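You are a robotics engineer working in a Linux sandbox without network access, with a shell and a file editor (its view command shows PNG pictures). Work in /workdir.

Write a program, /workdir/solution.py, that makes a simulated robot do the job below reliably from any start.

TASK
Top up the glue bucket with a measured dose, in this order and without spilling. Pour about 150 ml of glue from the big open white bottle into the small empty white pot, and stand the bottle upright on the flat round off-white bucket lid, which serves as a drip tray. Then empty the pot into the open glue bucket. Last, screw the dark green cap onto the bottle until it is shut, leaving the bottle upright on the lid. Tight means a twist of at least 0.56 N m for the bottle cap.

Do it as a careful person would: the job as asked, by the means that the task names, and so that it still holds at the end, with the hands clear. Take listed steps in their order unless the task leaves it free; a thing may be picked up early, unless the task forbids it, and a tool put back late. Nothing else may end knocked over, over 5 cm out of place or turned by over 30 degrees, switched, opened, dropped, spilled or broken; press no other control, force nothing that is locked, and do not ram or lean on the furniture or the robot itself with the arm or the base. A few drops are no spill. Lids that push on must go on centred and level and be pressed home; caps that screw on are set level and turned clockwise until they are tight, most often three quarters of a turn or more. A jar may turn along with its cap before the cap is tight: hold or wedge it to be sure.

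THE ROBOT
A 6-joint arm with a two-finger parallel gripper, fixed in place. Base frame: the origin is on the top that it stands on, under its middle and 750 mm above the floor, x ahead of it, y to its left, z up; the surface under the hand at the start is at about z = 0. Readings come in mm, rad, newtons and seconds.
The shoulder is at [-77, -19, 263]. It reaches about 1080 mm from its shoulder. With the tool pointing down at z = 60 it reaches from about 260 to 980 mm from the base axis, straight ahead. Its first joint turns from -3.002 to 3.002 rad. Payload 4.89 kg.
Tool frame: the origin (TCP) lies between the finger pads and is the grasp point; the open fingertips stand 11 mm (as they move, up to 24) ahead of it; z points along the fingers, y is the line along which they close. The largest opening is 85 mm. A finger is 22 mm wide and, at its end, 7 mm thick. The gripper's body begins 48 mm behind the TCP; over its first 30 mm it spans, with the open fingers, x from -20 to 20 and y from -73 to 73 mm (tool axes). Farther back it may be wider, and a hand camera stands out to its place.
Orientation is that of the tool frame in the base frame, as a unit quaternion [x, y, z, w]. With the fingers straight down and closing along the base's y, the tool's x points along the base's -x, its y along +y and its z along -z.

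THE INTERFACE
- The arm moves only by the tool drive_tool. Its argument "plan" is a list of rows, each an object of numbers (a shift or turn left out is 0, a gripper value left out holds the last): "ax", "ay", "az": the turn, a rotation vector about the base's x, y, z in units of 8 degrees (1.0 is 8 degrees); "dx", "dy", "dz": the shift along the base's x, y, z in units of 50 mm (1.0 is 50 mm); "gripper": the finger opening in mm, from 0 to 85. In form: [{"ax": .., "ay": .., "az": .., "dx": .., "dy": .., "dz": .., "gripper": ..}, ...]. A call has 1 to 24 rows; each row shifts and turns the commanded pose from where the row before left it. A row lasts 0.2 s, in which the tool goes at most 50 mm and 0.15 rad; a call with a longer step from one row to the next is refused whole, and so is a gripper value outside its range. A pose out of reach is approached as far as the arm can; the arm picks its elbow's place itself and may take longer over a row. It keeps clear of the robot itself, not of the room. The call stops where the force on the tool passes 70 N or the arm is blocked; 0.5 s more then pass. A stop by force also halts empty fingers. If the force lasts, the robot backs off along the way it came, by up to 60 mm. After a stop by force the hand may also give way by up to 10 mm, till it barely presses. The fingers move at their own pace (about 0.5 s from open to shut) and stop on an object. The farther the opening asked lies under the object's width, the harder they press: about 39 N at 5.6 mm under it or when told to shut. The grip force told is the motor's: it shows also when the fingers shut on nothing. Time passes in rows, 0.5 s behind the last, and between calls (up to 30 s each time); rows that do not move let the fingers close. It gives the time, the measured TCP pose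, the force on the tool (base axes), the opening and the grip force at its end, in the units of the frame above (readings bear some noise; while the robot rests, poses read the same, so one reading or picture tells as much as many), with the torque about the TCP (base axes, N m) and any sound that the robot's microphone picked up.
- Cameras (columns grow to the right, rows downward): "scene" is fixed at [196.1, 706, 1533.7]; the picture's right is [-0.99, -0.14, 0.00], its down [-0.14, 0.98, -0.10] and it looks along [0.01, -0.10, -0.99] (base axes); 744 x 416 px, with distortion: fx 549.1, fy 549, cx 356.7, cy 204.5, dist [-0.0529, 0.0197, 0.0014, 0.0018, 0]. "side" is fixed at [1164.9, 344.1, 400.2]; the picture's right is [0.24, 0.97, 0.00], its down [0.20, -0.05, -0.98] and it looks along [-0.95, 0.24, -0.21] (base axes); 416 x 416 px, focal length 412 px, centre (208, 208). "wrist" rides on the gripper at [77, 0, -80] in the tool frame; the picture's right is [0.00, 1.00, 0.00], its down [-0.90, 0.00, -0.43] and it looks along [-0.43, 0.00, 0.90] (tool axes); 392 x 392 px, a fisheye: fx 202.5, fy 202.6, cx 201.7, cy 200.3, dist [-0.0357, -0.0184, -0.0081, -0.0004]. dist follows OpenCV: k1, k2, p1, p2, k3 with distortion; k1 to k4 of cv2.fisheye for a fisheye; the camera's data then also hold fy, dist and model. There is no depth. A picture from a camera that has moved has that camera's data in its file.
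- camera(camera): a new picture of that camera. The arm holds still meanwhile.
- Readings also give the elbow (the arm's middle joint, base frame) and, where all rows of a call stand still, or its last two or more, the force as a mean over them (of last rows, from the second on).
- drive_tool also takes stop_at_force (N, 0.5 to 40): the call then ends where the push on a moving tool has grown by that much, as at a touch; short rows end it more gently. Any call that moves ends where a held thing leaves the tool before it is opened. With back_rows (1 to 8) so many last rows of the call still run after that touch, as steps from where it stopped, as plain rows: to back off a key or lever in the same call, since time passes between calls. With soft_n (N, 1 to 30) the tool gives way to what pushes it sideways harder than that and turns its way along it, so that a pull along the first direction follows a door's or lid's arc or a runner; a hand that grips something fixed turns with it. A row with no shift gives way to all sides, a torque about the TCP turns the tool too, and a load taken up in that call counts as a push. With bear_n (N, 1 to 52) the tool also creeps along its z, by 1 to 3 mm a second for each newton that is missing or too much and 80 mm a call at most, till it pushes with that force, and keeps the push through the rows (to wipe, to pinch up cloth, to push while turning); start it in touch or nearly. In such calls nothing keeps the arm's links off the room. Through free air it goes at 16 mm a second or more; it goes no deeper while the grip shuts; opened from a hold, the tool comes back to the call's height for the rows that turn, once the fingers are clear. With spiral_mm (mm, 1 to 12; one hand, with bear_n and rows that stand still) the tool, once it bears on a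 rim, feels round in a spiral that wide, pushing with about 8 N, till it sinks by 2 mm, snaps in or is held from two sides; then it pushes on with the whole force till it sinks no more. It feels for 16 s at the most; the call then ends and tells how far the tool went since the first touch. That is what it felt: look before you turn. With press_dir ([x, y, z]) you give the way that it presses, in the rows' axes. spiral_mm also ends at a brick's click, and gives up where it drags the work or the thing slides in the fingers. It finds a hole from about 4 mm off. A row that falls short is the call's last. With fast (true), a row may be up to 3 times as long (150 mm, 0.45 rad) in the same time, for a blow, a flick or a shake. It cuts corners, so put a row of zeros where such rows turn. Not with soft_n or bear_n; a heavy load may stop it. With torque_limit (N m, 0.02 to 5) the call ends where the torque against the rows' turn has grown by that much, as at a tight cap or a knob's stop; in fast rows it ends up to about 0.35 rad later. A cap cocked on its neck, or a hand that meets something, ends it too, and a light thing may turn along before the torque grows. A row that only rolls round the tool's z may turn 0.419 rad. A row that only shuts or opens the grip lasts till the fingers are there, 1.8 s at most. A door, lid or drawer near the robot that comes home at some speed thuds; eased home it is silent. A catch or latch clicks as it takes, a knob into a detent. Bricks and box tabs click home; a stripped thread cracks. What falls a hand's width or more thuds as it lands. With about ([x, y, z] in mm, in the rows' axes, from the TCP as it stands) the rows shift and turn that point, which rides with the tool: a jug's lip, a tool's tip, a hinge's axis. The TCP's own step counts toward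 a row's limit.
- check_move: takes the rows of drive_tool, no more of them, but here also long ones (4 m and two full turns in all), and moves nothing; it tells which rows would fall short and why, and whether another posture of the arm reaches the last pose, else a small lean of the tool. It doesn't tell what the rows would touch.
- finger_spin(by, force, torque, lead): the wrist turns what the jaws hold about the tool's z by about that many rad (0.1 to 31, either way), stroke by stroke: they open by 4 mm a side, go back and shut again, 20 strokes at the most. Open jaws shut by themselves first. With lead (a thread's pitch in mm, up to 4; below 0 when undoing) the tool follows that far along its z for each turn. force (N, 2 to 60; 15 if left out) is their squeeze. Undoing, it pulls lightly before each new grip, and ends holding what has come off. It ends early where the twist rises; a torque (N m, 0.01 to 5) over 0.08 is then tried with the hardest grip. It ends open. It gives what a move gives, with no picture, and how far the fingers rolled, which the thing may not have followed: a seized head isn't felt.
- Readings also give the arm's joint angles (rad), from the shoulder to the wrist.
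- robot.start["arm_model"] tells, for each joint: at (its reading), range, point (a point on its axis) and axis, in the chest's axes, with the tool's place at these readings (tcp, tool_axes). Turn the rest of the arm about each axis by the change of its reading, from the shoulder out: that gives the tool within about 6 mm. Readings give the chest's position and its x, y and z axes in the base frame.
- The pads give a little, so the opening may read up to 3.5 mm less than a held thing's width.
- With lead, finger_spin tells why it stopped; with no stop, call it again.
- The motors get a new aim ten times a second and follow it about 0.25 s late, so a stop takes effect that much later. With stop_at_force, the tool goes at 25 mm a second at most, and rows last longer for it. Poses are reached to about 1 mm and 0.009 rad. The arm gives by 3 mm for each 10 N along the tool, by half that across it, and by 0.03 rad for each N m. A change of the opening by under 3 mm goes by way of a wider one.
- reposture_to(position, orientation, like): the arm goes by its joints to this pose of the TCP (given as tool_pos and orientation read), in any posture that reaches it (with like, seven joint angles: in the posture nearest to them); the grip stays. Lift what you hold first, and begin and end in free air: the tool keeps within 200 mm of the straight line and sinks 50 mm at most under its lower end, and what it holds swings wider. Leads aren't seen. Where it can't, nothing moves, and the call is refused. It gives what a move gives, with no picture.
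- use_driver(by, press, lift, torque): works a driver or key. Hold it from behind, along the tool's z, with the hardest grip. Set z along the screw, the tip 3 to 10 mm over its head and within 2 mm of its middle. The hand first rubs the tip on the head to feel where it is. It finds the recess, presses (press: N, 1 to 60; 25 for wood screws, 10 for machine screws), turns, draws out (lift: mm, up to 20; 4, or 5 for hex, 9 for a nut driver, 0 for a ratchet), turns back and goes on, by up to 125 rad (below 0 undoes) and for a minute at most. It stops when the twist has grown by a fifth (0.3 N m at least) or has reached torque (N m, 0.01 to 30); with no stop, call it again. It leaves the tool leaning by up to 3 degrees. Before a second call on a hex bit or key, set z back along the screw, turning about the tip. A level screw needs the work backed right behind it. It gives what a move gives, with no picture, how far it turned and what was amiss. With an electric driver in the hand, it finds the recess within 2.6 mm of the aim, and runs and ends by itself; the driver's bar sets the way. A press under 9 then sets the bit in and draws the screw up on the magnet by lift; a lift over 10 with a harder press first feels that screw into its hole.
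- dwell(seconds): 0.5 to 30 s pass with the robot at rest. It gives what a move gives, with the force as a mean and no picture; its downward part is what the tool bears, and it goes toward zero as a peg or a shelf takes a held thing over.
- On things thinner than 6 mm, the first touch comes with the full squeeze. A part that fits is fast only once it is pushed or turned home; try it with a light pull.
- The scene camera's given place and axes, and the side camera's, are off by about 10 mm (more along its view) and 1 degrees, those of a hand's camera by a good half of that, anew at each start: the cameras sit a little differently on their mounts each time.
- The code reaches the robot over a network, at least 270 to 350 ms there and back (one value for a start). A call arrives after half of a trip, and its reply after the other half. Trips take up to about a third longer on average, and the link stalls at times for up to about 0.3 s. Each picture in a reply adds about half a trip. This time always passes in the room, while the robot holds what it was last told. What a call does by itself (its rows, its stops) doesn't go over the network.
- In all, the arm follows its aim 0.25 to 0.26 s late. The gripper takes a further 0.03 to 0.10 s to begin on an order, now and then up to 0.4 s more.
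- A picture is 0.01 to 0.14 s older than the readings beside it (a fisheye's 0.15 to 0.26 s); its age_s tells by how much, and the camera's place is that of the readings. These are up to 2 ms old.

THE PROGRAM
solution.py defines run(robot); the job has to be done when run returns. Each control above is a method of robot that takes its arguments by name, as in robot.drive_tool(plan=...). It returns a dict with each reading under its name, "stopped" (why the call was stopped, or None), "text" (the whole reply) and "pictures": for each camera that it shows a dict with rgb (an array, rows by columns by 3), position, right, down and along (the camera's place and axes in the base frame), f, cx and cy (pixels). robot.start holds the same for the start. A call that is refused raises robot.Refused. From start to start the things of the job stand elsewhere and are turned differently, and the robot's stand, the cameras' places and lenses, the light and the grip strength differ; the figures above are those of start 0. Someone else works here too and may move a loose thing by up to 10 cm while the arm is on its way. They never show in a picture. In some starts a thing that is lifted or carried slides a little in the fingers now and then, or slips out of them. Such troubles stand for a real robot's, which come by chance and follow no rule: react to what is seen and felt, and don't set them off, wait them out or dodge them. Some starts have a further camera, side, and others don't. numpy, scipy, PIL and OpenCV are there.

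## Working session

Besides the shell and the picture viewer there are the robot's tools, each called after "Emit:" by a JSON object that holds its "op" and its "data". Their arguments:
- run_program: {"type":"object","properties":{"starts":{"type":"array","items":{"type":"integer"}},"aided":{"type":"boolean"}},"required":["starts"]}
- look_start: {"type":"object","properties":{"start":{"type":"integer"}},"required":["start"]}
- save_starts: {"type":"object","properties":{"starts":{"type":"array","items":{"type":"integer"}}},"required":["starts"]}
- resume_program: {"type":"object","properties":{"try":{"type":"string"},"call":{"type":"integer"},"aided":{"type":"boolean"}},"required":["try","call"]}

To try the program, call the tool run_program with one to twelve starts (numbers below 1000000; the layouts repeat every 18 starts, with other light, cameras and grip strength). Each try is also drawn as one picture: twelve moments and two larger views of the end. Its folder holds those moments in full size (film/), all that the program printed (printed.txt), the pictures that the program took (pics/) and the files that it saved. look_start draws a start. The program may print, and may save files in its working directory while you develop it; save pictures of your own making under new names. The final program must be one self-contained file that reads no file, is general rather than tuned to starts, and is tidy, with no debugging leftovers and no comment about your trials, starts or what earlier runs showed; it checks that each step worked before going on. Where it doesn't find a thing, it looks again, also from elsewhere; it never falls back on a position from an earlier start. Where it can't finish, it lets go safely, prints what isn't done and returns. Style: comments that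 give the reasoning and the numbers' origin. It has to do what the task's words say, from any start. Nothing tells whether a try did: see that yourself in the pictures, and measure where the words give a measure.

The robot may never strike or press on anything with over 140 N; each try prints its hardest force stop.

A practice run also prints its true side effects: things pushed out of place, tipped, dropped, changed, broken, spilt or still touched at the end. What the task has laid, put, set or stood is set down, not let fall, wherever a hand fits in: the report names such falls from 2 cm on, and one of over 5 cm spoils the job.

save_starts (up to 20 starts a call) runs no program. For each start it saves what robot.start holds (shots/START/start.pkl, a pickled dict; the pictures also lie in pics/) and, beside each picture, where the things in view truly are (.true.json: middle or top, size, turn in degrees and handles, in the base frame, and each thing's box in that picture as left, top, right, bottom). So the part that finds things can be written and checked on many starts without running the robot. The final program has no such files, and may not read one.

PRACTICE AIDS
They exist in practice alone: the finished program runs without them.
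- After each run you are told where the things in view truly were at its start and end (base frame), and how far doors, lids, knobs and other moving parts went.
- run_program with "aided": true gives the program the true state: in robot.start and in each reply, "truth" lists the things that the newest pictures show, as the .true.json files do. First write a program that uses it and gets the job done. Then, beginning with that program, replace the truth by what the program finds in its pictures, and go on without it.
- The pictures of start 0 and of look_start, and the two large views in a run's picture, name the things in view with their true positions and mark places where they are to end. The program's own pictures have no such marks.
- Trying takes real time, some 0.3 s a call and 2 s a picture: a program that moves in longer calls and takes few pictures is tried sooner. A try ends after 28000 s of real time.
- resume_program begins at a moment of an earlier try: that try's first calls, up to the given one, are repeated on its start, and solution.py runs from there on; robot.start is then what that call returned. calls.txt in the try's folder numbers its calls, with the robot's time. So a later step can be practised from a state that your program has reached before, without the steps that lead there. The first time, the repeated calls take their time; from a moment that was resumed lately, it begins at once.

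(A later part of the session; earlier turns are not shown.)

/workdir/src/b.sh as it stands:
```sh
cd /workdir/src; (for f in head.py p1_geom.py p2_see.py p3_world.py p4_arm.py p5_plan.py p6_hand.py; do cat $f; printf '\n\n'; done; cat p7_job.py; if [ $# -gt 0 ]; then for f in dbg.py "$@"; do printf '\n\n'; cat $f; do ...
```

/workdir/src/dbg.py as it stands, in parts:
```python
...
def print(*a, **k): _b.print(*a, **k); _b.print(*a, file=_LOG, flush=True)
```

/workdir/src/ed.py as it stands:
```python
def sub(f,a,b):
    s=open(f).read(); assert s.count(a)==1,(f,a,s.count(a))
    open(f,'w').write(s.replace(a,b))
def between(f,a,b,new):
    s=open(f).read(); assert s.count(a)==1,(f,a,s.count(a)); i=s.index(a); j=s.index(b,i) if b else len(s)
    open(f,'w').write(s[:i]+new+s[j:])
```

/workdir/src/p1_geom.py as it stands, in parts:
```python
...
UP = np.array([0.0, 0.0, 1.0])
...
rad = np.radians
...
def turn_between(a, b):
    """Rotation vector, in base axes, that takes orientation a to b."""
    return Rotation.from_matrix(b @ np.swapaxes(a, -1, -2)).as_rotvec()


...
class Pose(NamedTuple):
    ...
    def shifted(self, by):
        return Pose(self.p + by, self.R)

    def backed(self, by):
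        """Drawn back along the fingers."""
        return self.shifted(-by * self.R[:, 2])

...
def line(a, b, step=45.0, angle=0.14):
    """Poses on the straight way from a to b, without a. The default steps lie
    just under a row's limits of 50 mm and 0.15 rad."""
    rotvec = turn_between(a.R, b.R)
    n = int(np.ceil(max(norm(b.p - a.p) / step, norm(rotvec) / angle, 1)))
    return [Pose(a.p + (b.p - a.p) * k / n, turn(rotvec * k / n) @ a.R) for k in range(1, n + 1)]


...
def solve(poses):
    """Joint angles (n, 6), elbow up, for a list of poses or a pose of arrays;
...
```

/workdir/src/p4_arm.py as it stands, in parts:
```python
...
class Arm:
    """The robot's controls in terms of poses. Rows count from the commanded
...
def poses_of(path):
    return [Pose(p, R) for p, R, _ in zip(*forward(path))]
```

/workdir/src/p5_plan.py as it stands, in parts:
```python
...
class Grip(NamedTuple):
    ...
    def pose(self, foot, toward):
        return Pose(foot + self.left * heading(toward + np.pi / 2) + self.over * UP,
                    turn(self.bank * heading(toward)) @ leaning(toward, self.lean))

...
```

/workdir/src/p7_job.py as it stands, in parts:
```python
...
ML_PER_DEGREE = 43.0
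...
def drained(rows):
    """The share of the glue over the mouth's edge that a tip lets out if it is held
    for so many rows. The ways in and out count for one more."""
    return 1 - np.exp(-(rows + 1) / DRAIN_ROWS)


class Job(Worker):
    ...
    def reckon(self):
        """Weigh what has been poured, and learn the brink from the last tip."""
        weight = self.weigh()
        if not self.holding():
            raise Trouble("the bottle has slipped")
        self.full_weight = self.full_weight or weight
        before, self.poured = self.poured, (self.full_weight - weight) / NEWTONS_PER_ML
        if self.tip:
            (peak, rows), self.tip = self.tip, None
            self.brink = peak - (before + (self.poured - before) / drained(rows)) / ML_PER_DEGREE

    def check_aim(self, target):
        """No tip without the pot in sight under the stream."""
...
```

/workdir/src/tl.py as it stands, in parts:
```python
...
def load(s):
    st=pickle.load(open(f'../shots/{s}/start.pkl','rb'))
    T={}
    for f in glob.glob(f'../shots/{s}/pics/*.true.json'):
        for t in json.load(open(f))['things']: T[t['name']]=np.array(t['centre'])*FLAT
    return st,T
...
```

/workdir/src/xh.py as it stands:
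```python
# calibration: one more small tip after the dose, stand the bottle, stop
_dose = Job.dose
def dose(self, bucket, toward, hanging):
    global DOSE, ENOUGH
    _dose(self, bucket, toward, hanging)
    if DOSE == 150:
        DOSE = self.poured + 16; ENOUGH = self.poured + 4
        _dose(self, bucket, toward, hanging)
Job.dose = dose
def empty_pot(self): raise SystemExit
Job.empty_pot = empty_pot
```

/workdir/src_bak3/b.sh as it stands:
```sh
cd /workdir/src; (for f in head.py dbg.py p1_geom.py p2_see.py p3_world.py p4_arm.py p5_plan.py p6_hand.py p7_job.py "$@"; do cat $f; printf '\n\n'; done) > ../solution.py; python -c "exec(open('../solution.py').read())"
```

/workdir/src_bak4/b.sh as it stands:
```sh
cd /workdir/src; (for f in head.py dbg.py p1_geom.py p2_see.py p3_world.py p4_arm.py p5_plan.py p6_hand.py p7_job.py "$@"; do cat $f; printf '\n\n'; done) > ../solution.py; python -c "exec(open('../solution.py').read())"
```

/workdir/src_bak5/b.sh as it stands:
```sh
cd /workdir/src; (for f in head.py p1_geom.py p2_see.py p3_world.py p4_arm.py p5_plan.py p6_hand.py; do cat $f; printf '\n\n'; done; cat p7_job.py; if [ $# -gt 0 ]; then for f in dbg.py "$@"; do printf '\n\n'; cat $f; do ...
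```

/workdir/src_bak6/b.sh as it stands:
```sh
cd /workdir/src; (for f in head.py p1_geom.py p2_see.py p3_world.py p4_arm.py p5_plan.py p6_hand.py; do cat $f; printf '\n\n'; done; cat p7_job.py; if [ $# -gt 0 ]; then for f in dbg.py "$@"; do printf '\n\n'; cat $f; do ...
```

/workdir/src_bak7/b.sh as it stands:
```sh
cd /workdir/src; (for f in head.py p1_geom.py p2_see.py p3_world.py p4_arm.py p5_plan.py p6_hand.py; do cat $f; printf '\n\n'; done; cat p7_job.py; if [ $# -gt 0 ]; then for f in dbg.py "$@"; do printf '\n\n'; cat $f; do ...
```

```bash
cd /workdir/src; cat > /tmp/x.py <<'E'
from ed import *
sub('p7_job.py','''            self.brink = peak - (before + (self.poured - before) / drained(rows)) / ML_PER_DEGREE
''','''            brink = peak - (before + (self.poured - before) / drained(rows)) / ML_PER_DEGREE
            self.brink += np.clip(brink - self.brink, -2, 2)  # grips differ by no more
''')
E
PYTHONPATH=. python /tmp/x.py; bash b.sh xd.py xh.py; ls ../worlds | wc -l; time python t26.py 2>&1 | cut -c1-250 | head -90
```

```text
53
028_start12 u 150 room [22, 22, 22, 23, 20] lidgap 151
    ['pot c1427 take 29(27) goal -19 rows 30 zmax 28 high 0 room 27', 'pot c1379 take 340(33) goal 290 rows 30 zmax 28 high 0 room 32']
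    bottle c2907 take 440(80) goal 510 rows 35 zmax 227 high 12 room 25 | bottle c2439 take 150(11) goal 160 rows 20 zmax 227 high 15 room 36
    pot c2102 take 340(60) goal 360 rows 17 zmax 221 high 11 room 34 35 | cap c3062 take 230(47) goal 190 rows 26 zmax 278 high 12 room 24 3.1s
028_start13 u 132 room [20, 20, 20, 20, 19] lidgap 185
    ['pot c1188 take 20(45) goal 20 rows 26 zmax 28 high 0 room 36', 'pot c1165 take 340(43) goal 330 rows 25 zmax 28 high 0 room 43']
    bottle c2634 take 162(31) goal 132 rows 27 zmax 227 high 13 room 31 | bottle c2492 take 130(8) goal 150 rows 28 zmax 227 high 16 room 32
    pot c1828 take 690(62) goal 700 rows 21 zmax 221 high 11 room 51 47 | cap c3153 take 170(47) goal 150 rows 27 zmax 278 high 12 room 22 2.9s
028_start16 u -31 room [19, 19, 19, 20, 18] lidgap 145
    ['pot c1658 take 80(62) goal 40 rows 22 zmax 29 high 0 room 27', 'pot c1672 take 280(49) goal 340 rows 23 zmax 29 high 0 room 29']
    bottle c2557 take -21(68) goal -31 rows 23 zmax 227 high 11 room 27 | bottle c2630 take 330(8) goal 330 rows 20 zmax 227 high 15 room 27
    pot c2756 take 490(62) goal 540 rows 22 zmax 221 high 12 room 42 49 | cap c3143 take 290(47) goal 280 rows 26 zmax 278 high 12 room 24 2.6s
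029_start16 u -31 room [26, 26, 27, 28, 23] lidgap 142
    ['pot c1611 take 80(62) goal 40 rows 22 zmax 29 high 0 room 31', 'pot c1655 take 280(50) goal 340 rows 22 zmax 29 high 0 room 32']
    bottle c2469 take -21(68) goal -31 rows 23 zmax 227 high 11 room 27 | bottle c2604 take 330(22) goal 340 rows 20 zmax 227 high 14 room 27
    pot c5061 take 460(53) goal 700 rows 41 zmax 221 high 28 room 5 55 | cap c3140 take 290(47) goal 280 rows 26 zmax 278 high 12 room 23 2.9s
046_start14 u 68 room [21, 22, 22, 22, 21] lidgap 82
    ['pot c518 take 10(62) goal -19 rows 11 zmax 19 high 0 room 50', 'pot c508 take 310(52) goal 280 rows 11 zmax 19 high 0 room 52']
    bottle c3435 take 197(59) goal 67 rows 33 zmax 227 high 17 room 15 | bottle c3510 take 70(-1000) goal 170 rows 36 zmax 227 high 21 room 13
    pot c3064 take 180(47) goal 140 rows 24 zmax 221 high 14 room 29 29 | cap c3061 take 190(24) goal 170 rows 21 zmax 278 high 12 room 26 3.5s
046_start15 u 132 room [22, 22, 20, 19, 18] lidgap 67
    ['pot c1000 take 350(51) goal 210 rows 27 zmax 28 high 0 room 50', 'pot c1204 take 320(52) goal 330 rows 26 zmax 29 high 0 room 36']
    bottle c2563 take 192(56) goal 132 rows 28 zmax 227 high 12 room 50 | bottle c2480 take 130(13) goal 170 rows 21 zmax 227 high 15 room 30
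    pot c1828 take 690(62) goal 700 rows 18 zmax 221 high 11 room 51 51 | cap c3563 take 250(47) goal 190 rows 27 zmax 278 high 13 room 21 3.2s
046_start17 u 132 room [21, 21, 20, 18, 17] lidgap 39
    ['pot c1087 take 70(57) goal 210 rows 27 zmax 28 high 0 room 41', 'pot c1064 take 10(62) goal -30 rows 22 zmax 28 high 0 room 50']
    bottle c2924 take 162(28) goal 132 rows 31 zmax 227 high 12 room 28 | bottle c2445 take 130(23) goal 170 rows 21 zmax 227 high 15 room 29
    pot c1828 take 690(62) goal 700 rows 18 zmax 221 high 11 room 51 41 | cap c3679 take 170(47) goal 160 rows 25 zmax 278 high 16 room 16 3.4s
047_start108 u 141 room [39, 39, 39, 39, 37] lidgap 94
    ['pot c1118 take 29(41) goal 20 rows 25 zmax 28 high 0 room 46', 'pot c1086 take 330(47) goal 300 rows 25 zmax 28 high 0 room 51']
    bottle c2862 take 451(69) goal 501 rows 29 zmax 227 high 11 room 25 | bottle c2372 take 140(23) goal 170 rows 22 zmax 227 high 15 room 49
    pot c1840 take 690(62) goal 710 rows 21 zmax 221 high 11 room 50 53 | cap c3208 take 220(22) goal 190 rows 25 zmax 278 high 12 room 24 3.7s
047_start109 u -78 room [27, 27, 28, 29, 27] lidgap 137
    ['pot c893 take 29(62) goal 10 rows 17 zmax 19 high 0 room 51', 'pot c888 take 230(50) goal 310 rows 18 zmax 19 high 0 room 50']
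    bottle c2721 take -68(85) goal -78 rows 28 zmax 227 high 11 room 28 | bottle c2616 take 280(20) goal 290 rows 20 zmax 227 high 14 room 27
    pot c4749 take 420(52) goal 660 rows 42 zmax 221 high 27 room 13 55 | cap c3144 take 239(47) goal 230 rows 26 zmax 278 high 12 room 24 2.8s
047_start110 u 126 room [21, 21, 20, 20, 20] lidgap 37
    ['pot c856 take 140(50) goal 250 rows 21 zmax 28 high 0 room 51', 'pot c864 take 20(62) goal -9 rows 21 zmax 28 high 0 room 50']
    bottle c3025 take 456(85) goal 486 rows 33 zmax 227 high 12 room 25 | bottle c2444 take 130(13) goal 170 rows 21 zmax 227 high 15 room 36
    pot c1897 take 690(62) goal 700 rows 21 zmax 221 high 11 room 51 43 | cap c3794 take 180(47) goal 170 rows 25 zmax 278 high 17 room 10 3.7s
047_start111 u 126 room [23, 22, 22, 21, 21] lidgap 38
    ['pot c990 take 90(59) goal 220 rows 24 zmax 28 high 0 room 50', 'pot c1036 take 40(60) goal -9 rows 21 zmax 28 high 0 room 40']
    bottle c2673 take 166(35) goal 126 rows 24 zmax 227 high 12 room 35 | bottle c2442 take 130(23) goal 170 rows 21 zmax 227 high 15 room 42
    pot c1897 take 690(62) goal 700 rows 21 zmax 221 high 11 room 51 51 | cap c3794 take 180(47) goal 170 rows 25 zmax 278 high 17 room 10 4.2s
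047_start112 u 126 room [23, 22, 22, 22, 21] lidgap 38
    ['pot c900 take 20(53) goal 20 rows 17 zmax 28 high 0 room 41', 'pot c894 take 340(50) goal 330 rows 17 zmax 28 high 0 room 50']
    bottle c2801 take 156(28) goal 126 rows 28 zmax 227 high 12 room 28 | bottle c2451 take 130(24) goal 170 rows 21 zmax 227 high 15 room 34
    pot c1897 take 690(62) goal 700 rows 21 zmax 221 high 11 room 51 51 | cap c3791 take 180(47) goal 170 rows 25 zmax 278 high 17 room 9 3.1s
047_start113 u 81 room [22, 22, 22, 22, 22] lidgap 108
    ['pot c671 take 40(51) goal -40 rows 15 zmax 19 high 0 room 50', 'pot c666 take 0(62) goal -80 rows 15 zmax 19 high 0 room 51']
    bottle c3149 take 201(56) goal 81 rows 30 zmax 227 high 16 room 17 | bottle c3548 take 80(11) goal 160 rows 39 zmax 227 high 21 room 23
    pot c2114 take 350(50) goal 340 rows 22 zmax 221 high 11 room 51 39 | NONE cap 3.4s
047_start114 u 126 room [21, 21, 22, 22, 21] lidgap 38
    ['pot c945 take 40(62) goal 29 rows 20 zmax 28 high 0 room 58', 'pot c928 take 20(62) goal -30 rows 20 zmax 19 high 0 room 51']
    bottle c2967 take 456(88) goal 486 rows 33 zmax 227 high 12 room 25 | bottle c2449 take 130(13) goal 170 rows 21 zmax 227 high 15 room 35
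    pot c1897 take 690(62) goal 700 rows 21 zmax 221 high 11 room 51 51 | cap c3790 take 180(47) goal 170 rows 25 zmax 278 high 17 room 9 3.3s
047_start115 u 51 room [-1000, 14, 15, 15, 15] lidgap 18
    ['pot c784 take 40(62) goal -19 rows 17 zmax 28 high 0 room 51', 'pot c792 take 0(62) goal -69 rows 18 zmax 28 high 0 room 50']
    bottle c4150 take 171(33) goal 51 rows 42 zmax 227 high 18 room 18 | bottle c3344 take 50(-1000) goal 170 rows 29 zmax 227 high 21 room 14
    pot c2703 take 640(43) goal 690 rows 22 zmax 221 high 15 room 38 34 | cap c3117 take 210(47) goal 190 rows 26 zmax 278 high 12 room 26 2.6s
047_start116 u 126 room [23, 23, 22, 22, 22] lidgap 38
    ['pot c866 take 10(62) goal 10 rows 17 zmax 28 high 0 room 51', 'pot c878 take 330(50) goal 320 rows 18 zmax 28 high 0 room 49']
    bottle c2888 take 456(74) goal 486 rows 29 zmax 227 high 12 room 25 | bottle c2443 take 130(24) goal 170 rows 21 zmax 227 high 15 room 43
    pot c1897 take 690(62) goal 700 rows 21 zmax 221 high 11 room 51 51 | cap c3791 take 180(47) goal 170 rows 25 zmax 278 high 17 room 9 2.5s
047_start117 u 126 room [21, 22, 22, 22, 22] lidgap 38
    ['pot c1072 take 29(42) goal 20 rows 20 zmax 28 high 0 room 46', 'pot c995 take 0(62) goal -40 rows 20 zmax 28 high 0 room 50']
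    bottle c2995 take 156(30) goal 126 rows 29 zmax 227 high 12 room 30 | bottle c2438 take 130(13) goal 170 rows 21 zmax 227 high 15 room 30
    pot c1897 take 690(62) goal 700 rows 21 zmax 221 high 11 room 51 51 | cap c3791 take 180(47) goal 170 rows 25 zmax 278 high 17 room 9 2.6s
047_start118 u 132 room [36, 37, 37, 37, 37] lidgap 67
    ['pot c1091 take 40(49) goal 20 rows 24 zmax 28 high 0 room 51', 'pot c1063 take 10(52) goal -30 rows 25 zmax 28 high 0 room 50']
    bottle c2786 take 161(29) goal 131 rows 29 zmax 227 high 12 room 29 | bottle c2449 take 130(20) goal 170 rows 21 zmax 227 high 15 room 33
    pot c1988 take 690(62) goal 710 rows 17 zmax 221 high 11 room 50 53 | cap c3368 take 140(47) goal 119 rows 26 zmax 278 high 13 room 22 3.7s
047_start119 u 126 room [23, 22, 22, 22, 21] lidgap 38
    ['pot c954 take 10(60) goal 10 rows 19 zmax 28 high 0 room 51', 'pot c957 take 320(51) goal 320 rows 19 zmax 28 high 0 room 51']
    bottle c2865 take 166(30) goal 126 rows 29 zmax 227 high 12 room 30 | bottle c2443 take 130(24) goal 170 rows 21 zmax 227 high 15 room 43
    pot c1897 take 690(62) goal 700 rows 21 zmax 221 high 11 room 51 51 | cap c3793 take 180(47) goal 170 rows 25 zmax 278 high 17 room 10 3.9s
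050_start1 u -78 room [27, 27, 28, 29, 26] lidgap 136
    ['pot c890 take 29(62) goal 10 rows 17 zmax 19 high 0 room 51', 'pot c884 take 230(50) goal 310 rows 17 zmax 19 high 0 room 50']
    bottle c2716 take -68(84) goal -78 rows 28 zmax 227 high 11 room 28 | bottle c2610 take 280(20) goal 290 rows 20 zmax 227 high 14 room 27
    pot c4571 take 420(51) goal 650 rows 40 zmax 221 high 25 room 12 55 | cap c3141 take 239(47) goal 230 rows 26 zmax 278 high 12 room 23 3.7s
050_start112 u 126 room [23, 22, 22, 22, 21] lidgap 38
    ['pot c900 take 20(53) goal 20 rows 17 zmax 28 high 0 room 41', 'pot c894 take 340(51) goal 330 rows 17 zmax 28 high 0 room 50']
    bottle c2802 take 156(28) goal 126 rows 28 zmax 227 high 12 room 28 | bottle c2444 take 130(24) goal 170 rows 21 zmax 227 high 15 room 35
    pot c1897 take 690(62) goal 700 rows 21 zmax 221 high 11 room 51 51 | cap c3793 take 180(47) goal 170 rows 25 zmax 278 high 17 room 10 2.9s
050_start115 u 51 room [-1000, 14, 15, 15, 15] lidgap 18
    ['pot c783 take 40(62) goal -19 rows 17 zmax 28 high 0 room 51', 'pot c791 take 0(62) goal -69 rows 18 zmax 28 high 0 room 50']
    bottle c4213 take 171(33) goal 51 rows 37 zmax 227 high 17 room 24 | bottle c3350 take 50(-1000) goal 170 rows 32 zmax 227 high 23 room 22
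    pot c2704 take 640(43) goal 690 rows 22 zmax 221 high 15 room 38 35 | cap c3116 take 210(47) goal 190 rows 26 zmax 278 high 12 room 26 3.4s
050_start14 u 66 room [20, 21, 22, 22, 21] lidgap 89
    ['pot c513 take 10(62) goal -19 rows 11 zmax 19 high 0 room 50', 'pot c504 take 310(52) goal 280 rows 11 zmax 19 high 0 room 52']
real	1m22.948s
user	1m8.002s
sys	0m1.116s
```

Emit:
{"op": "run_program", "data": {"starts": [120,125,128,127,124,122]}}

```text
start 120: the program ran to its end; ended at 382 s after 112 calls; force stops 0; side effects: none; picture: runs/054_start120/film.png
truly, at the start (base frame, mm): glue refill bottle middle [285.0, 874.0, 119.0], turned -144.0 degrees; glue pot middle [696.0, 762.0, 45.0], turned 168.0 degrees; bucket lid middle [330.0, 620.0, 5.0], turned -180.0 degrees; glue bucket middle [319.0, 323.0, 95.0], turned -172.0 degrees
truly, at the end (base frame, mm): glue refill bottle middle [332.0, 621.0, 128.0], turned -55.0 degrees; glue pot middle [127.0, 537.0, 48.0], turned 137.0 degrees; bucket lid middle [330.0, 620.0, 4.0], turned -180.0 degrees; glue bucket middle [319.0, 323.0, 95.0], turned -172.0 degrees; empty sachet middle [452.0, 482.0, 5.0], its own corners [[430.0, 501.0, 0.0], [422.0, 476.0, 1.0], [471.0, 458.0, 4.0], [481.0, 492.0, 0.0]], 76% lying open; bucket handle middle [372.0, 331.0, 94.0], turned to -135.0 degrees (shut -135.0, open 135.0); foil scrap middle [296.0, 485.0, 3.0], turned -180.0 degrees; wrapper scrap middle [435.0, 414.0, 3.0], turned 180.0 degrees; foam strip middle [544.0, 426.0, 14.0]; paper scrap middle [268.0, 458.0, 2.0], turned 180.0 degrees; empty sachet middle [184.0, 448.0, 4.0], its own corners [[220.0, 462.0, 0.0], [180.0, 487.0, 3.0], [156.0, 440.0, 1.0], [189.0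, 409.0, 0.0]], 95% lying open; paper scrap middle [134.0, 531.0, 2.0], turned -180.0 degrees
truly, parts that move: bucket handle turns from -135 (shut) to 135 (open) degrees: -135 at the start, -135 to -135 on the way, -135 at the end
Looking for the bottle from elsewhere.
Looking for the lid from elsewhere.
Poured 168 ml.
Poured 176 ml.

start 125: the program ran to its end; ended at 340 s after 95 calls; force stops 0; side effects: none; picture: runs/054_start125/film.png
truly, at the start (base frame, mm): glue refill bottle middle [158.0, 854.0, 119.0], turned 121.0 degrees; glue pot middle [507.0, 867.0, 45.0], turned -77.0 degrees; bucket lid middle [251.0, 619.0, 5.0], turned -172.0 degrees; glue bucket middle [269.0, 323.0, 95.0], turned -172.0 degrees; honeycomb pad middle [261.0, 93.0, 314.0], turned -83.0 degrees; honeycomb pad middle [262.0, 96.0, 284.0], turned -84.0 degrees; honeycomb pad middle [399.0, 75.0, 314.0], turned -80.0 degrees; honeycomb pad middle [404.0, 77.0, 284.0], turned -80.0 degrees; honeycomb pad middle [260.0, 93.0, 254.0], turned -82.0 degrees; honeycomb pad middle [405.0, 77.0, 254.0], turned -80.0 degrees; honeycomb pad middle [257.0, 94.0, 224.0], turned -83.0 degrees; honeycomb pad middle [403.0, 73.0, 224.0], turned -79.0 degrees; honeycomb pad middle [256.0, 96.0, 194.0], turned -83.0 degrees
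truly, at the end (base frame, mm): glue refill bottle middle [251.0, 619.0, 128.0], turned 135.0 degrees; glue pot middle [82.0, 538.0, 48.0], turned -121.0 degrees; bucket lid middle [251.0, 619.0, 4.0], turned -172.0 degrees; glue bucket middle [269.0, 323.0, 95.0], turned -172.0 degrees; empty sachet middle [402.0, 482.0, 5.0], its own corners [[380.0, 501.0, 0.0], [373.0, 475.0, 1.0], [421.0, 458.0, 4.0], [431.0, 491.0, 0.0]], 76% lying open; foil scrap middle [246.0, 485.0, 3.0], turned 180.0 degrees; bucket handle middle [322.0, 330.0, 94.0], turned to -135.0 degrees (shut -135.0, open 135.0); wrapper scrap middle [386.0, 414.0, 3.0], turned 180.0 degrees; foam strip middle [494.0, 426.0, 14.0]; empty sachet middle [134.0, 448.0, 4.0], its own corners [[170.0, 462.0, 0.0], [130.0, 487.0, 3.0], [106.0, 440.0, 1.0], [139.0, 409.0, 0.0]], 95% lying open
truly, parts that move: bucket handle turns from -135 (shut) to 135 (open) degrees: -135 at the start, -135 to -135 on the way, -135 at the end
Poured 161 ml.
Poured 177 ml.

start 128: the program ran to its end; ended at 333 s after 94 calls; force stops 0; side effects: none; picture: runs/054_start128/film.png
truly, at the start (base frame, mm): glue refill bottle middle [137.0, 880.0, 119.0], turned 99.0 degrees; glue pot middle [390.0, 830.0, 45.0], turned -63.0 degrees; bucket lid middle [280.0, 620.0, 5.0], turned 180.0 degrees; glue bucket middle [269.0, 323.0, 95.0], turned -172.0 degrees; bucket handle middle [322.0, 330.0, 94.0], turned to -135.0 degrees (shut -135.0, open 135.0); honeycomb pad middle [261.0, 93.0, 314.0], turned -83.0 degrees
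truly, at the end (base frame, mm): glue refill bottle middle [280.0, 617.0, 128.0], turned -179.0 degrees; glue pot middle [95.0, 558.0, 48.0], turned 47.0 degrees; bucket lid middle [280.0, 620.0, 4.0], turned 180.0 degrees; glue bucket middle [269.0, 323.0, 95.0], turned -172.0 degrees; empty sachet middle [402.0, 482.0, 5.0], its own corners [[380.0, 501.0, 0.0], [373.0, 475.0, 1.0], [421.0, 458.0, 4.0], [431.0, 491.0, 0.0]], 76% lying open; bucket handle middle [322.0, 330.0, 94.0], turned to -135.0 degrees (shut -135.0, open 135.0); foil scrap middle [246.0, 485.0, 3.0], turned 180.0 degrees; wrapper scrap middle [386.0, 414.0, 3.0], turned 180.0 degrees; foam strip middle [494.0, 426.0, 14.0]; empty sachet middle [134.0, 448.0, 4.0], its own corners [[170.0, 462.0, 0.0], [130.0, 487.0, 3.0], [106.0, 440.0, 1.0], [139.0, 409.0, 0.0]], 95% lying open; paper scrap middle [83.0, 530.0, 2.0], turned -180.0 degrees
truly, parts that move: bucket handle turns from -135 (shut) to 135 (open) degrees: -135 at the start, -135 to -135 on the way, -135 at the end
Poured 157 ml.
Poured 178 ml.

start 127: the program ran to its end; ended at 326 s after 91 calls; force stops 0; side effects: none; picture: runs/054_start127/film.png
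truly, at the start (base frame, mm): glue refill bottle middle [697.0, -521.0, 119.0], turned 40.0 degrees; glue pot middle [342.0, -411.0, 45.0], turned -152.0 degrees; bucket lid middle [495.0, -240.0, 5.0], turned -45.0 degrees; glue bucket middle [713.0, -38.0, 95.0], turned -37.0 degrees; bucket handle middle [670.0, -6.0, 94.0], turned to -135.0 degrees (shut -135.0, open 135.0)
truly, at the end (base frame, mm): glue refill bottle middle [642.0, -190.0, 122.0], turned 13.0 degrees; glue pot middle [777.0, -325.0, 45.0], turned -73.0 degrees; bucket lid middle [495.0, -240.0, 5.0], turned -45.0 degrees; glue bucket middle [713.0, -38.0, 95.0], turned -37.0 degrees; bucket handle middle [670.0, -6.0, 94.0], turned to -135.0 degrees (shut -135.0, open 135.0); honeycomb pad middle [881.0, 119.0, 314.0], turned 52.0 degrees; foil scrap middle [615.0, -169.0, 2.0], turned -45.0 degrees; honeycomb pad middle [878.0, 118.0, 284.0], turned 51.0 degrees; empty sachet middle [720.0, -222.0, 4.0], its own corners [[684.0, -206.0, 0.0], [695.0, -252.0, 3.0], [746.0, -237.0, 0.0], [744.0, -190.0, 0.0]], 96% lying open; honeycomb pad middle [882.0, 119.0, 254.0], turned 53.0 degrees; honeycomb pad middle [883.0, 116.0, 224.0], turned 52.0 degrees; paper scrap middle [698.0, -317.0, 2.0], turned -45.0 degrees; wrapper scrap middle [566.0, -20.0, 3.0], turned -45.0 degrees; empty sachet middle [506.0, -57.0, 5.0], its own corners [[509.0, -85.0, 0.0], [532.0, -73.0, 1.0], [510.0, -26.0, 4.0], [479.0, -43.0, 0.0]], 76% lying open; honeycomb pad middle [882.0, 114.0, 194.0], turned 52.0 degrees; honeycomb pad middle [881.0, 111.0, 164.0], turned 51.0 degrees
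truly, parts that move: bucket handle turns from -135 (shut) to 135 (open) degrees: -135 at the start, -135 to -135 on the way, -135 at the end
Poured 155 ml.
Poured 178 ml.
Trouble while trying to stand the bottle on the lid: stopped in row 15: the held thing left the tool; the commanded pose is now the measured one.
Stopping, as glue will have been spilt: the open bottle has slipped out while it was high up.
Not done: stand the bottle on the lid; empty the pot into the bucket; screw the cap on tight.

start 124: the program ran to its end; ended at 335 s after 94 calls; force stops 0; side effects: none; picture: runs/054_start124/film.png
truly, at the start (base frame, mm): glue refill bottle middle [707.0, 140.0, 119.0], turned 18.0 degrees; glue pot middle [559.0, -57.0, 45.0], turned 105.0 degrees; bucket lid middle [520.0, 180.0, 5.0], turned 0.0 degrees; glue bucket middle [531.0, 477.0, 95.0], turned 8.0 degrees; bucket handle middle [478.0, 470.0, 94.0], turned to -135.0 degrees (shut -135.0, open 135.0); honeycomb pad middle [539.0, 707.0, 314.0], turned 97.0 degrees; honeycomb pad middle [538.0, 704.0, 284.0], turned 96.0 degrees; honeycomb pad middle [401.0, 725.0, 314.0], turned 100.0 degrees
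truly, at the end (base frame, mm): glue refill bottle middle [521.0, 180.0, 128.0], turned 25.0 degrees; glue pot middle [782.0, 325.0, 45.0], turned 64.0 degrees; bucket lid middle [520.0, 180.0, 4.0], turned 0.0 degrees; glue bucket middle [531.0, 477.0, 95.0], turned 8.0 degrees; empty sachet middle [398.0, 318.0, 5.0], its own corners [[420.0, 299.0, 0.0], [428.0, 324.0, 1.0], [379.0, 342.0, 4.0], [369.0, 308.0, 0.0]], 76% lying open; bucket handle middle [478.0, 469.0, 94.0], turned to -135.0 degrees (shut -135.0, open 135.0); foil scrap middle [554.0, 315.0, 3.0], turned 0.0 degrees; wrapper scrap middle [415.0, 386.0, 3.0], turned 0.0 degrees; foam strip middle [306.0, 374.0, 14.0]; paper scrap middle [582.0, 342.0, 2.0], turned 0.0 degrees; empty sachet middle [666.0, 352.0, 4.0], its own corners [[630.0, 338.0, 0.0], [670.0, 313.0, 3.0], [694.0, 360.0, 1.0], [661.0, 391.0, 0.0]], 95% lying open; paper scrap middle [717.0, 269.0, 2.0], turned 0.0 degrees
truly, parts that move: bucket handle turns from -135 (shut) to 135 (open) degrees: -135 at the start, -135 to -135 on the way, -135 at the end
Poured 162 ml.
Poured 179 ml.

start 122: the program ran to its end; ended at 330 s after 95 calls; force stops 0; side effects: none; picture: runs/054_start122/film.png
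truly, at the start (base frame, mm): glue refill bottle middle [37.0, 650.0, 119.0], turned 162.0 degrees; glue pot middle [593.0, 655.0, 45.0], turned 19.0 degrees; bucket lid middle [238.0, 732.0, 5.0], turned -97.0 degrees; glue bucket middle [269.0, 273.0, 95.0], turned -172.0 degrees
truly, at the end (base frame, mm): glue refill bottle middle [237.0, 734.0, 128.0], turned 125.0 degrees; glue pot middle [381.0, 542.0, 45.0], turned -10.0 degrees; bucket lid middle [238.0, 732.0, 4.0], turned -97.0 degrees; glue bucket middle [269.0, 273.0, 95.0], turned -172.0 degrees; empty sachet middle [402.0, 432.0, 5.0], its own corners [[380.0, 451.0, 0.0], [373.0, 425.0, 1.0], [421.0, 408.0, 4.0], [431.0, 441.0, 0.0]], 76% lying open; foil scrap middle [246.0, 435.0, 3.0], turned 180.0 degrees; bottle cap middle [0.0, 780.0, 8.0], turned 180.0 degrees
truly, parts that move: bucket handle turns from -135 (shut) to 135 (open) degrees: -135 at the start, -135 to -135 on the way, -135 at the end
Poured 156 ml.
Poured 171 ml.
```

```bash
cd /workdir/runs; grep -h -A12 'Poured 178' 054_start127/log.txt | cut -c1-220; for d in 054_*; do r=$(grep -h 'TIP peak\|Poured' $d/log.txt | sed -E 's/# TIP peak ([0-9.]+) brink ([0-9.]+) poured ([-0-9.]+) rows ([0-9]+)/[\3] \1(b\2,n\4)/; s/Poured ([0-9]+) ml./[\1]/' | tr '\n' ' '); echo "$d $r"; done; head -30 054_start120/log.txt | cut -c1-200
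```

```text
Poured 178 ml.
#      spot lid scene [ 493.9 -239.2    0. ] d [-0.1  0.7] sh 1.00 r 101.6 ok 
# 319 move_held<carry<stand_bottle 20  p [ 636.1 -181.8  354.3] F [-0.3  0.9  0.8] T [-0.02  0.01  0.01] w 0.1 q6 -2.09 STOP stopped in row 15: the held thing left the tool; the commanded pose is now the measured on
Trouble while trying to stand the bottle on the lid: stopped in row 15: the held thing left the tool; the commanded pose is now the measured one.
#    truth {}
#    truth {}
# 321 retreat<release<let_go 2  p [ 635.1 -182.   394. ] F [ 0.  -0.1 -1. ] T [-0.01 -0.01 -0.01] w 0.1 q6 -2.09 
# 323 grip<release<let_go 1  p [ 634.8 -182.1  393.8] F [-0.   0.  -0.1] T [-0.03  0.01  0.03] w 84.9 q6 -2.09 
# 324 retreat<release<let_go 5  p [ 633.8 -176.9  396.8] F [-0.1 -0.1  1.2] T [-0.03 -0.03 -0.01] w 84.9 q6 -2.08 STOP the arm fell short
# 325 retreat<release<let_go 5  p [ 633.8 -177.1  396.7] F [ 0.4 -0.4  0.2] T [ 0.   -0.02 -0.03] w 84.9 q6 -2.08 STOP the arm fell short
# 326 retreat<release<let_go 5  p [ 633.8 -177.1  396.7] F [-0.4 -1.   0.2] T [0.03 0.01 0.02] w 84.9 q6 -2.08 STOP the arm fell short
Stopping, as glue will have been spilt: the open bottle has slipped out while it was high up.
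Not done: stand the bottle on the lid; empty the pot into the bucket; screw the cap on tight.
054_start120 [0.0] 89.37(b84.90,n9) [97.5] 91.25(b85.01,n4) [168] [169.9] 89.28(b83.62,n2) [176] 
054_start122 [0.0] 89.37(b84.90,n9) [114.5] 91.09(b84.25,n2) [156] [155.8] 89.07(b83.57,n2) [171] 
054_start124 [0.0] 89.37(b84.90,n9) [96.0] 91.39(b85.08,n4) [162] [161.7] 89.83(b84.19,n2) [179] 
054_start125 [0.0] 89.37(b84.90,n9) [98.2] 91.18(b84.98,n4) [161] [159.5] 89.91(b84.15,n2) [177] 
054_start127 [0.0] 89.37(b84.90,n9) [96.0] 91.39(b85.08,n4) [155] [152.9] 90.39(b84.69,n2) [178] 
054_start128 [0.0] 89.37(b84.90,n9) [127.8] 89.24(b83.66,n2) [157] [149.9] 89.03(b82.89,n2) [178] 
# 5 travel_to<look_round<survey 14  p [446.7 458.  539.1] F [-0.1 -0.4 -0.8] T [ 0.02 -0.02  0.02] w 85.3 q6 2.36 
# 9 travel_to<look_round<survey 13  p [447.2 459.2 540.7] F [-0.5  0.7  0.3] T [0.04 0.02 0.  ] w 85.3 q6 0.78 
# 13 travel_to<look_round<survey 13  p [447.  458.1 540.7] F [-0.4  0.7 -0.6] T [-0.02  0.    0.01] w 85.3 q6 -0.79 
# 17 travel_to<look_round<survey 13  p [447.  458.7 539.3] F [0.  0.  0.9] T [ 0.02 -0.01 -0.01] w 85.3 q6 -2.35 
Looking for the bottle from elsewhere.
# 23 travel_to<look_round<survey 8  p [619.2 215.8 540.9] F [0.1 0.6 0.4] T [-0.02  0.03  0.07] w 85.3 q6 -2.35 
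# 27 travel_to<look_round<survey 13  p [619.4 218.  539.5] F [ 0.  -0.9  0. ] T [-0.02 -0.02 -0.01] w 85.3 q6 -0.79 
# 31 travel_to<look_round<survey 13  p [619.7 217.9 539.9] F [ 0.4 -0.2 -0.6] T [0.   0.01 0.01] w 85.3 q6 0.79 
# 35 travel_to<look_round<survey 13  p [618.7 217.1 539.8] F [-0.1 -0.4  0.1] T [0.01 0.   0.  ] w 85.3 q6 2.36 
Looking for the lid from elsewhere.
# 42 travel_to<look_round<survey 15  p [182.5 586.  539. ] F [-0.8 -0.2  0.4] T [0.01 0.   0.01] w 85.3 q6 2.35 
# 46 travel_to<look_round<survey 13  p [177.2 589.8 541.1] F [0.  0.3 0.4] T [0.02 0.   0.02] w 85.3 q6 0.79 
# 50 travel_to<look_round<survey 13  p [180.8 588.5 539.3] F [-0.8  0.3 -0.3] T [-0.01  0.03  0.02] w 85.3 q6 -0.79 
# 54 travel_to<look_round<survey 13  p [179.2 588.5 540.5] F [-0.5 -0.6  0.4] T [0.02 0.02 0.  ] w 85.3 q6 -2.35 
# 61 travel_to<travel<survey 9  p [302.3 357.9 479.5] F [ 0.1  0.1 -0.8] T [ 0.   -0.01  0.  ] w 85.3 q6 -1.81 
# 68 travel_to<travel<survey 25  p [354.8 313.6 480.1] F [ 0.2 -0.9 -0.7] T [-0.04 -0.04  0.02] w 85.3 q6 1.17 
# 80 travel_to<travel<approach 32  p [600.7 738.1 160.6] F [ 0.2  0.1 -0.2] T [0.   0.02 0.01] w 35.9 q6 -1.92 
#      spot lid scene [330.1 621.2   0. ] d [ 0.1 -0.9] sh 0.80 r 101.3 ok 
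#      spot bucket scene [282.6 215.    0. ] d [ -36.3 -108.1] sh 0.51 r 94.8 no 
#      spot bottle scene [284.9 875.2   0. ] d [0.1 0.1] sh 0.94 r 18.9 ok 
#      spot cap scene [ 49.4 829.7   0. ] d [-0.3 -0. ] sh 1.00 r 22.0 ok 
#      spot pot fish [695.  762.7   0. ] d [ 1.  -2.3] sh 0.90 r 54.1 ok 
# 84 go<settle<approach 3  p [639.8 725.3 121.9] F [ 0.3  0.1 -0.3] T [ 0.    0.04 -0.01] w 35.9 q6 -1.98 
# 85 go<settle<approach 1  p [640.2 726.1 121. ] F [ 0.3 -0.1 -0.3] T [-0.02  0.    0.02] w 35.9 q6 -1.97 
#      spot pot fish [695.  762.6   0. ] d [ 0.  -0.1] sh 0.67 r 54.4 ok 
# 86 go<settle<approach 1  p [641.2 725.8 119.9] F [-0.2  0.1 -0.2] T [0.02 0.   0.01] w 35.9 q6 -1.97 
# 88 go<settle<approach 1  p [640.8 725.7 120.9] F [ 0.1 -0.5 -0.4] T [ 0.01  0.   -0.01] w 35.9 q6 -1.97 
# 91 touch<grasp<take 4 {'stop_at_force': 6} p [678.6 717.8  80.8] F [0.6 0.3 0. ] T [0.01 0.03 0.  ] w 35.9 q6 -2.02 
# 92 go<settle<grasp 1  p [678.5 717.7  80.7] F [-0.  -0.1  0.1] T [0.01 0.02 0.01] w 35.9 q6 -2.02 
# 93 go<settle<grasp 1  p [677.8 714.8  81.8] F [0.1 0.  0.2] T [ 0.01  0.02 -0.04] w 35.9 q6 -2.02 
```

View /workdir/runs/054_start127/film.png

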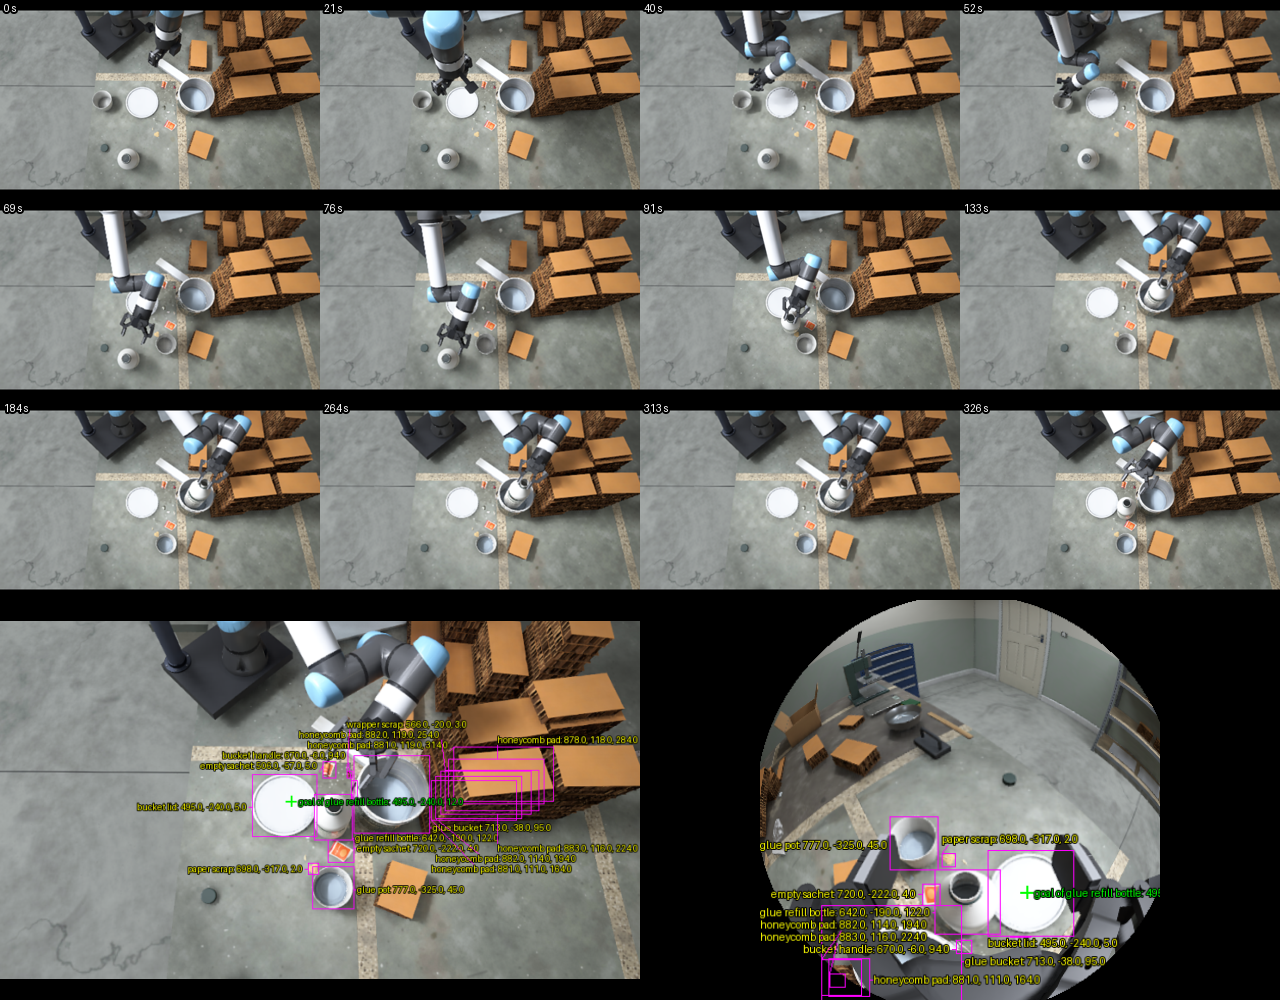

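```bash
cd /workdir/src; tail -12 ../runs/054_start127/calls.txt | cut -c1-400; cat > t42.py <<'E'
import pickle,numpy as np
from scipy import optimize
rows=pickle.load(open('/tmp/tips.pkl','rb'))
D=[(r[0],r[1],9,r[2],r[3]) for r in rows]
new={'120':[(89.37,9,0,97.5),(91.25,4,97.5,169),(89.28,2,169,176)],'122':[(89.37,9,0,114.5),(91.09,2,114.5,156),(89.07,2,156,171)],
'124':[(89.37,9,0,96),(91.39,4,96,162),(89.83,2,162,179)],'125':[(89.37,9,0,98.2),(91.18,4,98.2,160.2),(89.91,2,160.2,177)],
'127':[(89.37,9,0,96),(91.39,4,96,154),(90.39,2,154,178)],'128':[(89.37,9,0,127.8),(89.24,2,127.8,153.5),(89.03,2,153.5,178)]}
for k,v in new.items(): D+=[(k,*t) for t in v]
import json,os
if os.path.exists('/tmp/more.json'): D+=[tuple(t) for t in json.load(open('/tmp/more.json'))]
names=sorted(set(d[0] for d in D)); idx=np.array([names.index(d[0]) for d in D]); A=np.array([d[1:] for d in D])
def pred(x):
    m,n0,tau=x[:3]; b=x[3:][idx]
    return (m*(A[:,0]-b)-A[:,2])*(1-np.exp(-(A[:,1]+n0)/tau))
def res(x): return np.concatenate([(pred(x)-(A[:,3]-A[:,2]))/5,(x[3:]-x[3:].mean())/0.5])
for fix in (None,43):
    f=lambda x: np.append(res(x),0 if fix is None else (x[0]-fix)*100)
    r=optimize.least_squares(f,np.r_[43,1,13.6,np.full(len(names),84.9)],loss='soft_l1'); x=r.x
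    e=pred(x)-(A[:,3]-A[:,2]); print(x[:3].round(2),x[3:].mean().round(2),x[3:].std().round(2),r.cost, [ (n,e[A[:,1]==n].mean().round(1),e[A[:,1]==n].std().round(1)) for n in sorted(set(A[:,1]))], [round(1-np.exp(-(n+x[1])/x[2]),3) for n in (1,2,3,4,9)])
    print(e[-18:].round(0).reshape(-1,3))
E
python t42.py
```

```text
80 282.6 s dwell
81 313.4 s dwell
82 313.9 s camera
83 314.4 s camera
84 318.6 s drive_tool
85 318.9 s camera
86 319.6 s camera
87 321.0 s drive_tool
88 322.7 s drive_tool
89 323.8 s drive_tool
90 324.8 s drive_tool
91 325.9 s drive_tool
[55.55  1.95 17.49] 85.38 0.47 32.64034235198001 [(np.float64(2.0), np.float64(-0.4), np.float64(2.4)), (np.float64(4.0), np.float64(-0.6), np.float64(4.7)), (np.float64(9.0), np.float64(0.0), np.float64(4.2))] [np.float64(0.155), np.float64(0.202), np.float64(0.246), np.float64(0.288), np.float64(0.465)]
[[ 3. -7.  1.]
 [-2.  3. -1.]
 [ 2. -1. -2.]
 [ 1. -0. -0.]
 [-1.  6. -2.]
 [-1.  2. -4.]]
[43.    3.3  18.21] 84.45 0.5 36.19381731027945 [(np.float64(2.0), np.float64(0.4), np.float64(2.9)), (np.float64(4.0), np.float64(-2.3), np.float64(4.6)), (np.float64(9.0), np.float64(0.1), np.float64(4.4))] [np.float64(0.21), np.float64(0.252), np.float64(0.292), np.float64(0.33), np.float64(0.491)]
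[[ 3. -9.  1.]
 [-4.  5. -1.]
 [ 4. -2. -2.]
 [ 2. -2. -0.]
 [ 0.  4. -2.]
 [-3.  5. -3.]]
```

```bash
cd /workdir/src; cat > xi.py <<'E'
def run(robot):
    arm = Arm(robot); print(arm.q, arm.pose.p, solve([arm.pose]))
    def check(poses):
        plan = []
        for a, b in zip([arm.pose] + poses, poses):
            step = np.append(turn_between(a.R, b.R) / rad(8), (b.p - a.p) / 50)
            plan.append(dict(zip(("ax", "ay", "az", "dx", "dy", "dz"), step.round(6).tolist())))
        try: return robot.check_move(plan=plan)['text']
        except robot.Refused as e: return 'REFUSED %s' % e
    print(check(line(arm.pose, arm.pose.backed(110), 10))); print(solve(line(arm.pose, arm.pose.backed(110), 10)))
    print(check(line(arm.pose, arm.pose.shifted(110 * UP), 10)))
    q0 = arm.q.copy()
    for j, d in product((3, 4, 5), (-1, 1)):
        q = q0.copy(); q[j] += d * 1.0
        path = np.linspace(q0, q, 21)[1:]
        print(j, d, check(poses_of(path))[:300])
E
bash b.sh xi.py
```

```text
(no output)
```

Emit:
{"op": "resume_program", "data": {"try": "054_start127", "call": 88}}

```text
start 127: the program ran to its end; ended at 326 s after 8 calls; force stops 0; side effects: none; picture: runs/055_start127/film.png
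truly, at the start (base frame, mm): glue refill bottle middle [697.0, -521.0, 119.0], turned 40.0 degrees; glue pot middle [342.0, -411.0, 45.0], turned -152.0 degrees; bucket lid middle [495.0, -240.0, 5.0], turned -45.0 degrees; glue bucket middle [713.0, -38.0, 95.0], turned -37.0 degrees; bucket handle middle [670.0, -6.0, 94.0], turned to -135.0 degrees (shut -135.0, open 135.0)
truly, at the end (base frame, mm): glue refill bottle middle [642.0, -190.0, 122.0], turned 13.0 degrees; glue pot middle [777.0, -325.0, 45.0], turned -73.0 degrees; bucket lid middle [495.0, -240.0, 5.0], turned -45.0 degrees; glue bucket middle [713.0, -38.0, 95.0], turned -37.0 degrees; bucket handle middle [670.0, -6.0, 94.0], turned to -135.0 degrees (shut -135.0, open 135.0); foil scrap middle [615.0, -169.0, 2.0], turned -45.0 degrees; honeycomb pad middle [881.0, 119.0, 314.0], turned 52.0 degrees; empty sachet middle [720.0, -222.0, 4.0], its own corners [[684.0, -206.0, 0.0], [695.0, -252.0, 3.0], [746.0, -237.0, 0.0], [744.0, -190.0, 0.0]], 96% lying open; honeycomb pad middle [878.0, 118.0, 284.0], turned 51.0 degrees; honeycomb pad middle [882.0, 119.0, 254.0], turned 53.0 degrees; paper scrap middle [698.0, -317.0, 2.0], turned -45.0 degrees; honeycomb pad middle [883.0, 116.0, 224.0], turned 52.0 degrees; empty sachet middle [506.0, -57.0, 5.0], its own corners [[509.0, -85.0, 0.0], [532.0, -73.0, 1.0], [510.0, -26.0, 4.0], [479.0, -43.0, 0.0]], 76% lying open; wrapper scrap middle [566.0, -20.0, 3.0], turned -45.0 degrees; honeycomb pad middle [882.0, 114.0, 194.0], turned 52.0 degrees; honeycomb pad middle [881.0, 111.0, 164.0], turned 51.0 degrees
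truly, parts that move: bucket handle turns from -135 (shut) to 135 (open) degrees: -135 at the start, -135 to -135 on the way, -135 at the end
[-0.2   0.27  1.84  2.57  2.55 -2.09] [ 634.5 -181.8  393.9] [[-0.19  0.27  1.84  2.56  2.55 -2.09]]
would fall short: row 1, 2, 3, 4, 5, 6, 7, 8, 9, 10, 11 (row 1: the arm would meet the robot's body; short by 4.0 mm and 0.0 rad; no clear posture reaches the last pose from here; it does with the tool turned by [0.017, -0.122, 0.227] rad about the base axes)
[[-0.18  0.26  1.83  2.53  2.56 -2.07]
 [-0.16  0.25  1.83  2.49  2.56 -2.04]
 [-0.15  0.24  1.82  2.45  2.57 -2.01]
 [-0.13  0.23  1.81  2.41  2.58 -1.99]
 [-0.12  0.22  1.8   2.37  2.58 -1.96]
 [-0.1   0.21  1.79  2.32  2.59 -1.93]
 [-0.08  0.2   1.78  2.28  2.59 -1.9 ]
 [-0.07  0.2   1.77  2.24  2.6  -1.87]
 [-0.05  0.19  1.76  2.19  2.6  -1.84]
 [-0.04  0.18  1.74  2.15  2.6  -1.81]
 [-0.02  0.18  1.73  2.1   2.61 -1.78]]
every row is in reach
3 -1 every row is in reach
3 1 every row is in reach
4 -1 every row is in reach
4 1 would fall short: row 1, 2, 3, 4, 5, 6, 7, 8, 9, 10, 11, 12, 13, 14, 15, 16, 17, 18, 19, 20 (row 1: the arm would meet the robot's body; short by 12.0 mm and 0.052 rad; no clear posture reaches the last pose from here; it does with the tool turned by [-0.14, 0.122, 0.175] rad about the base axes)
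5 -1 every row is in reach
5 1 every row is in reach
```

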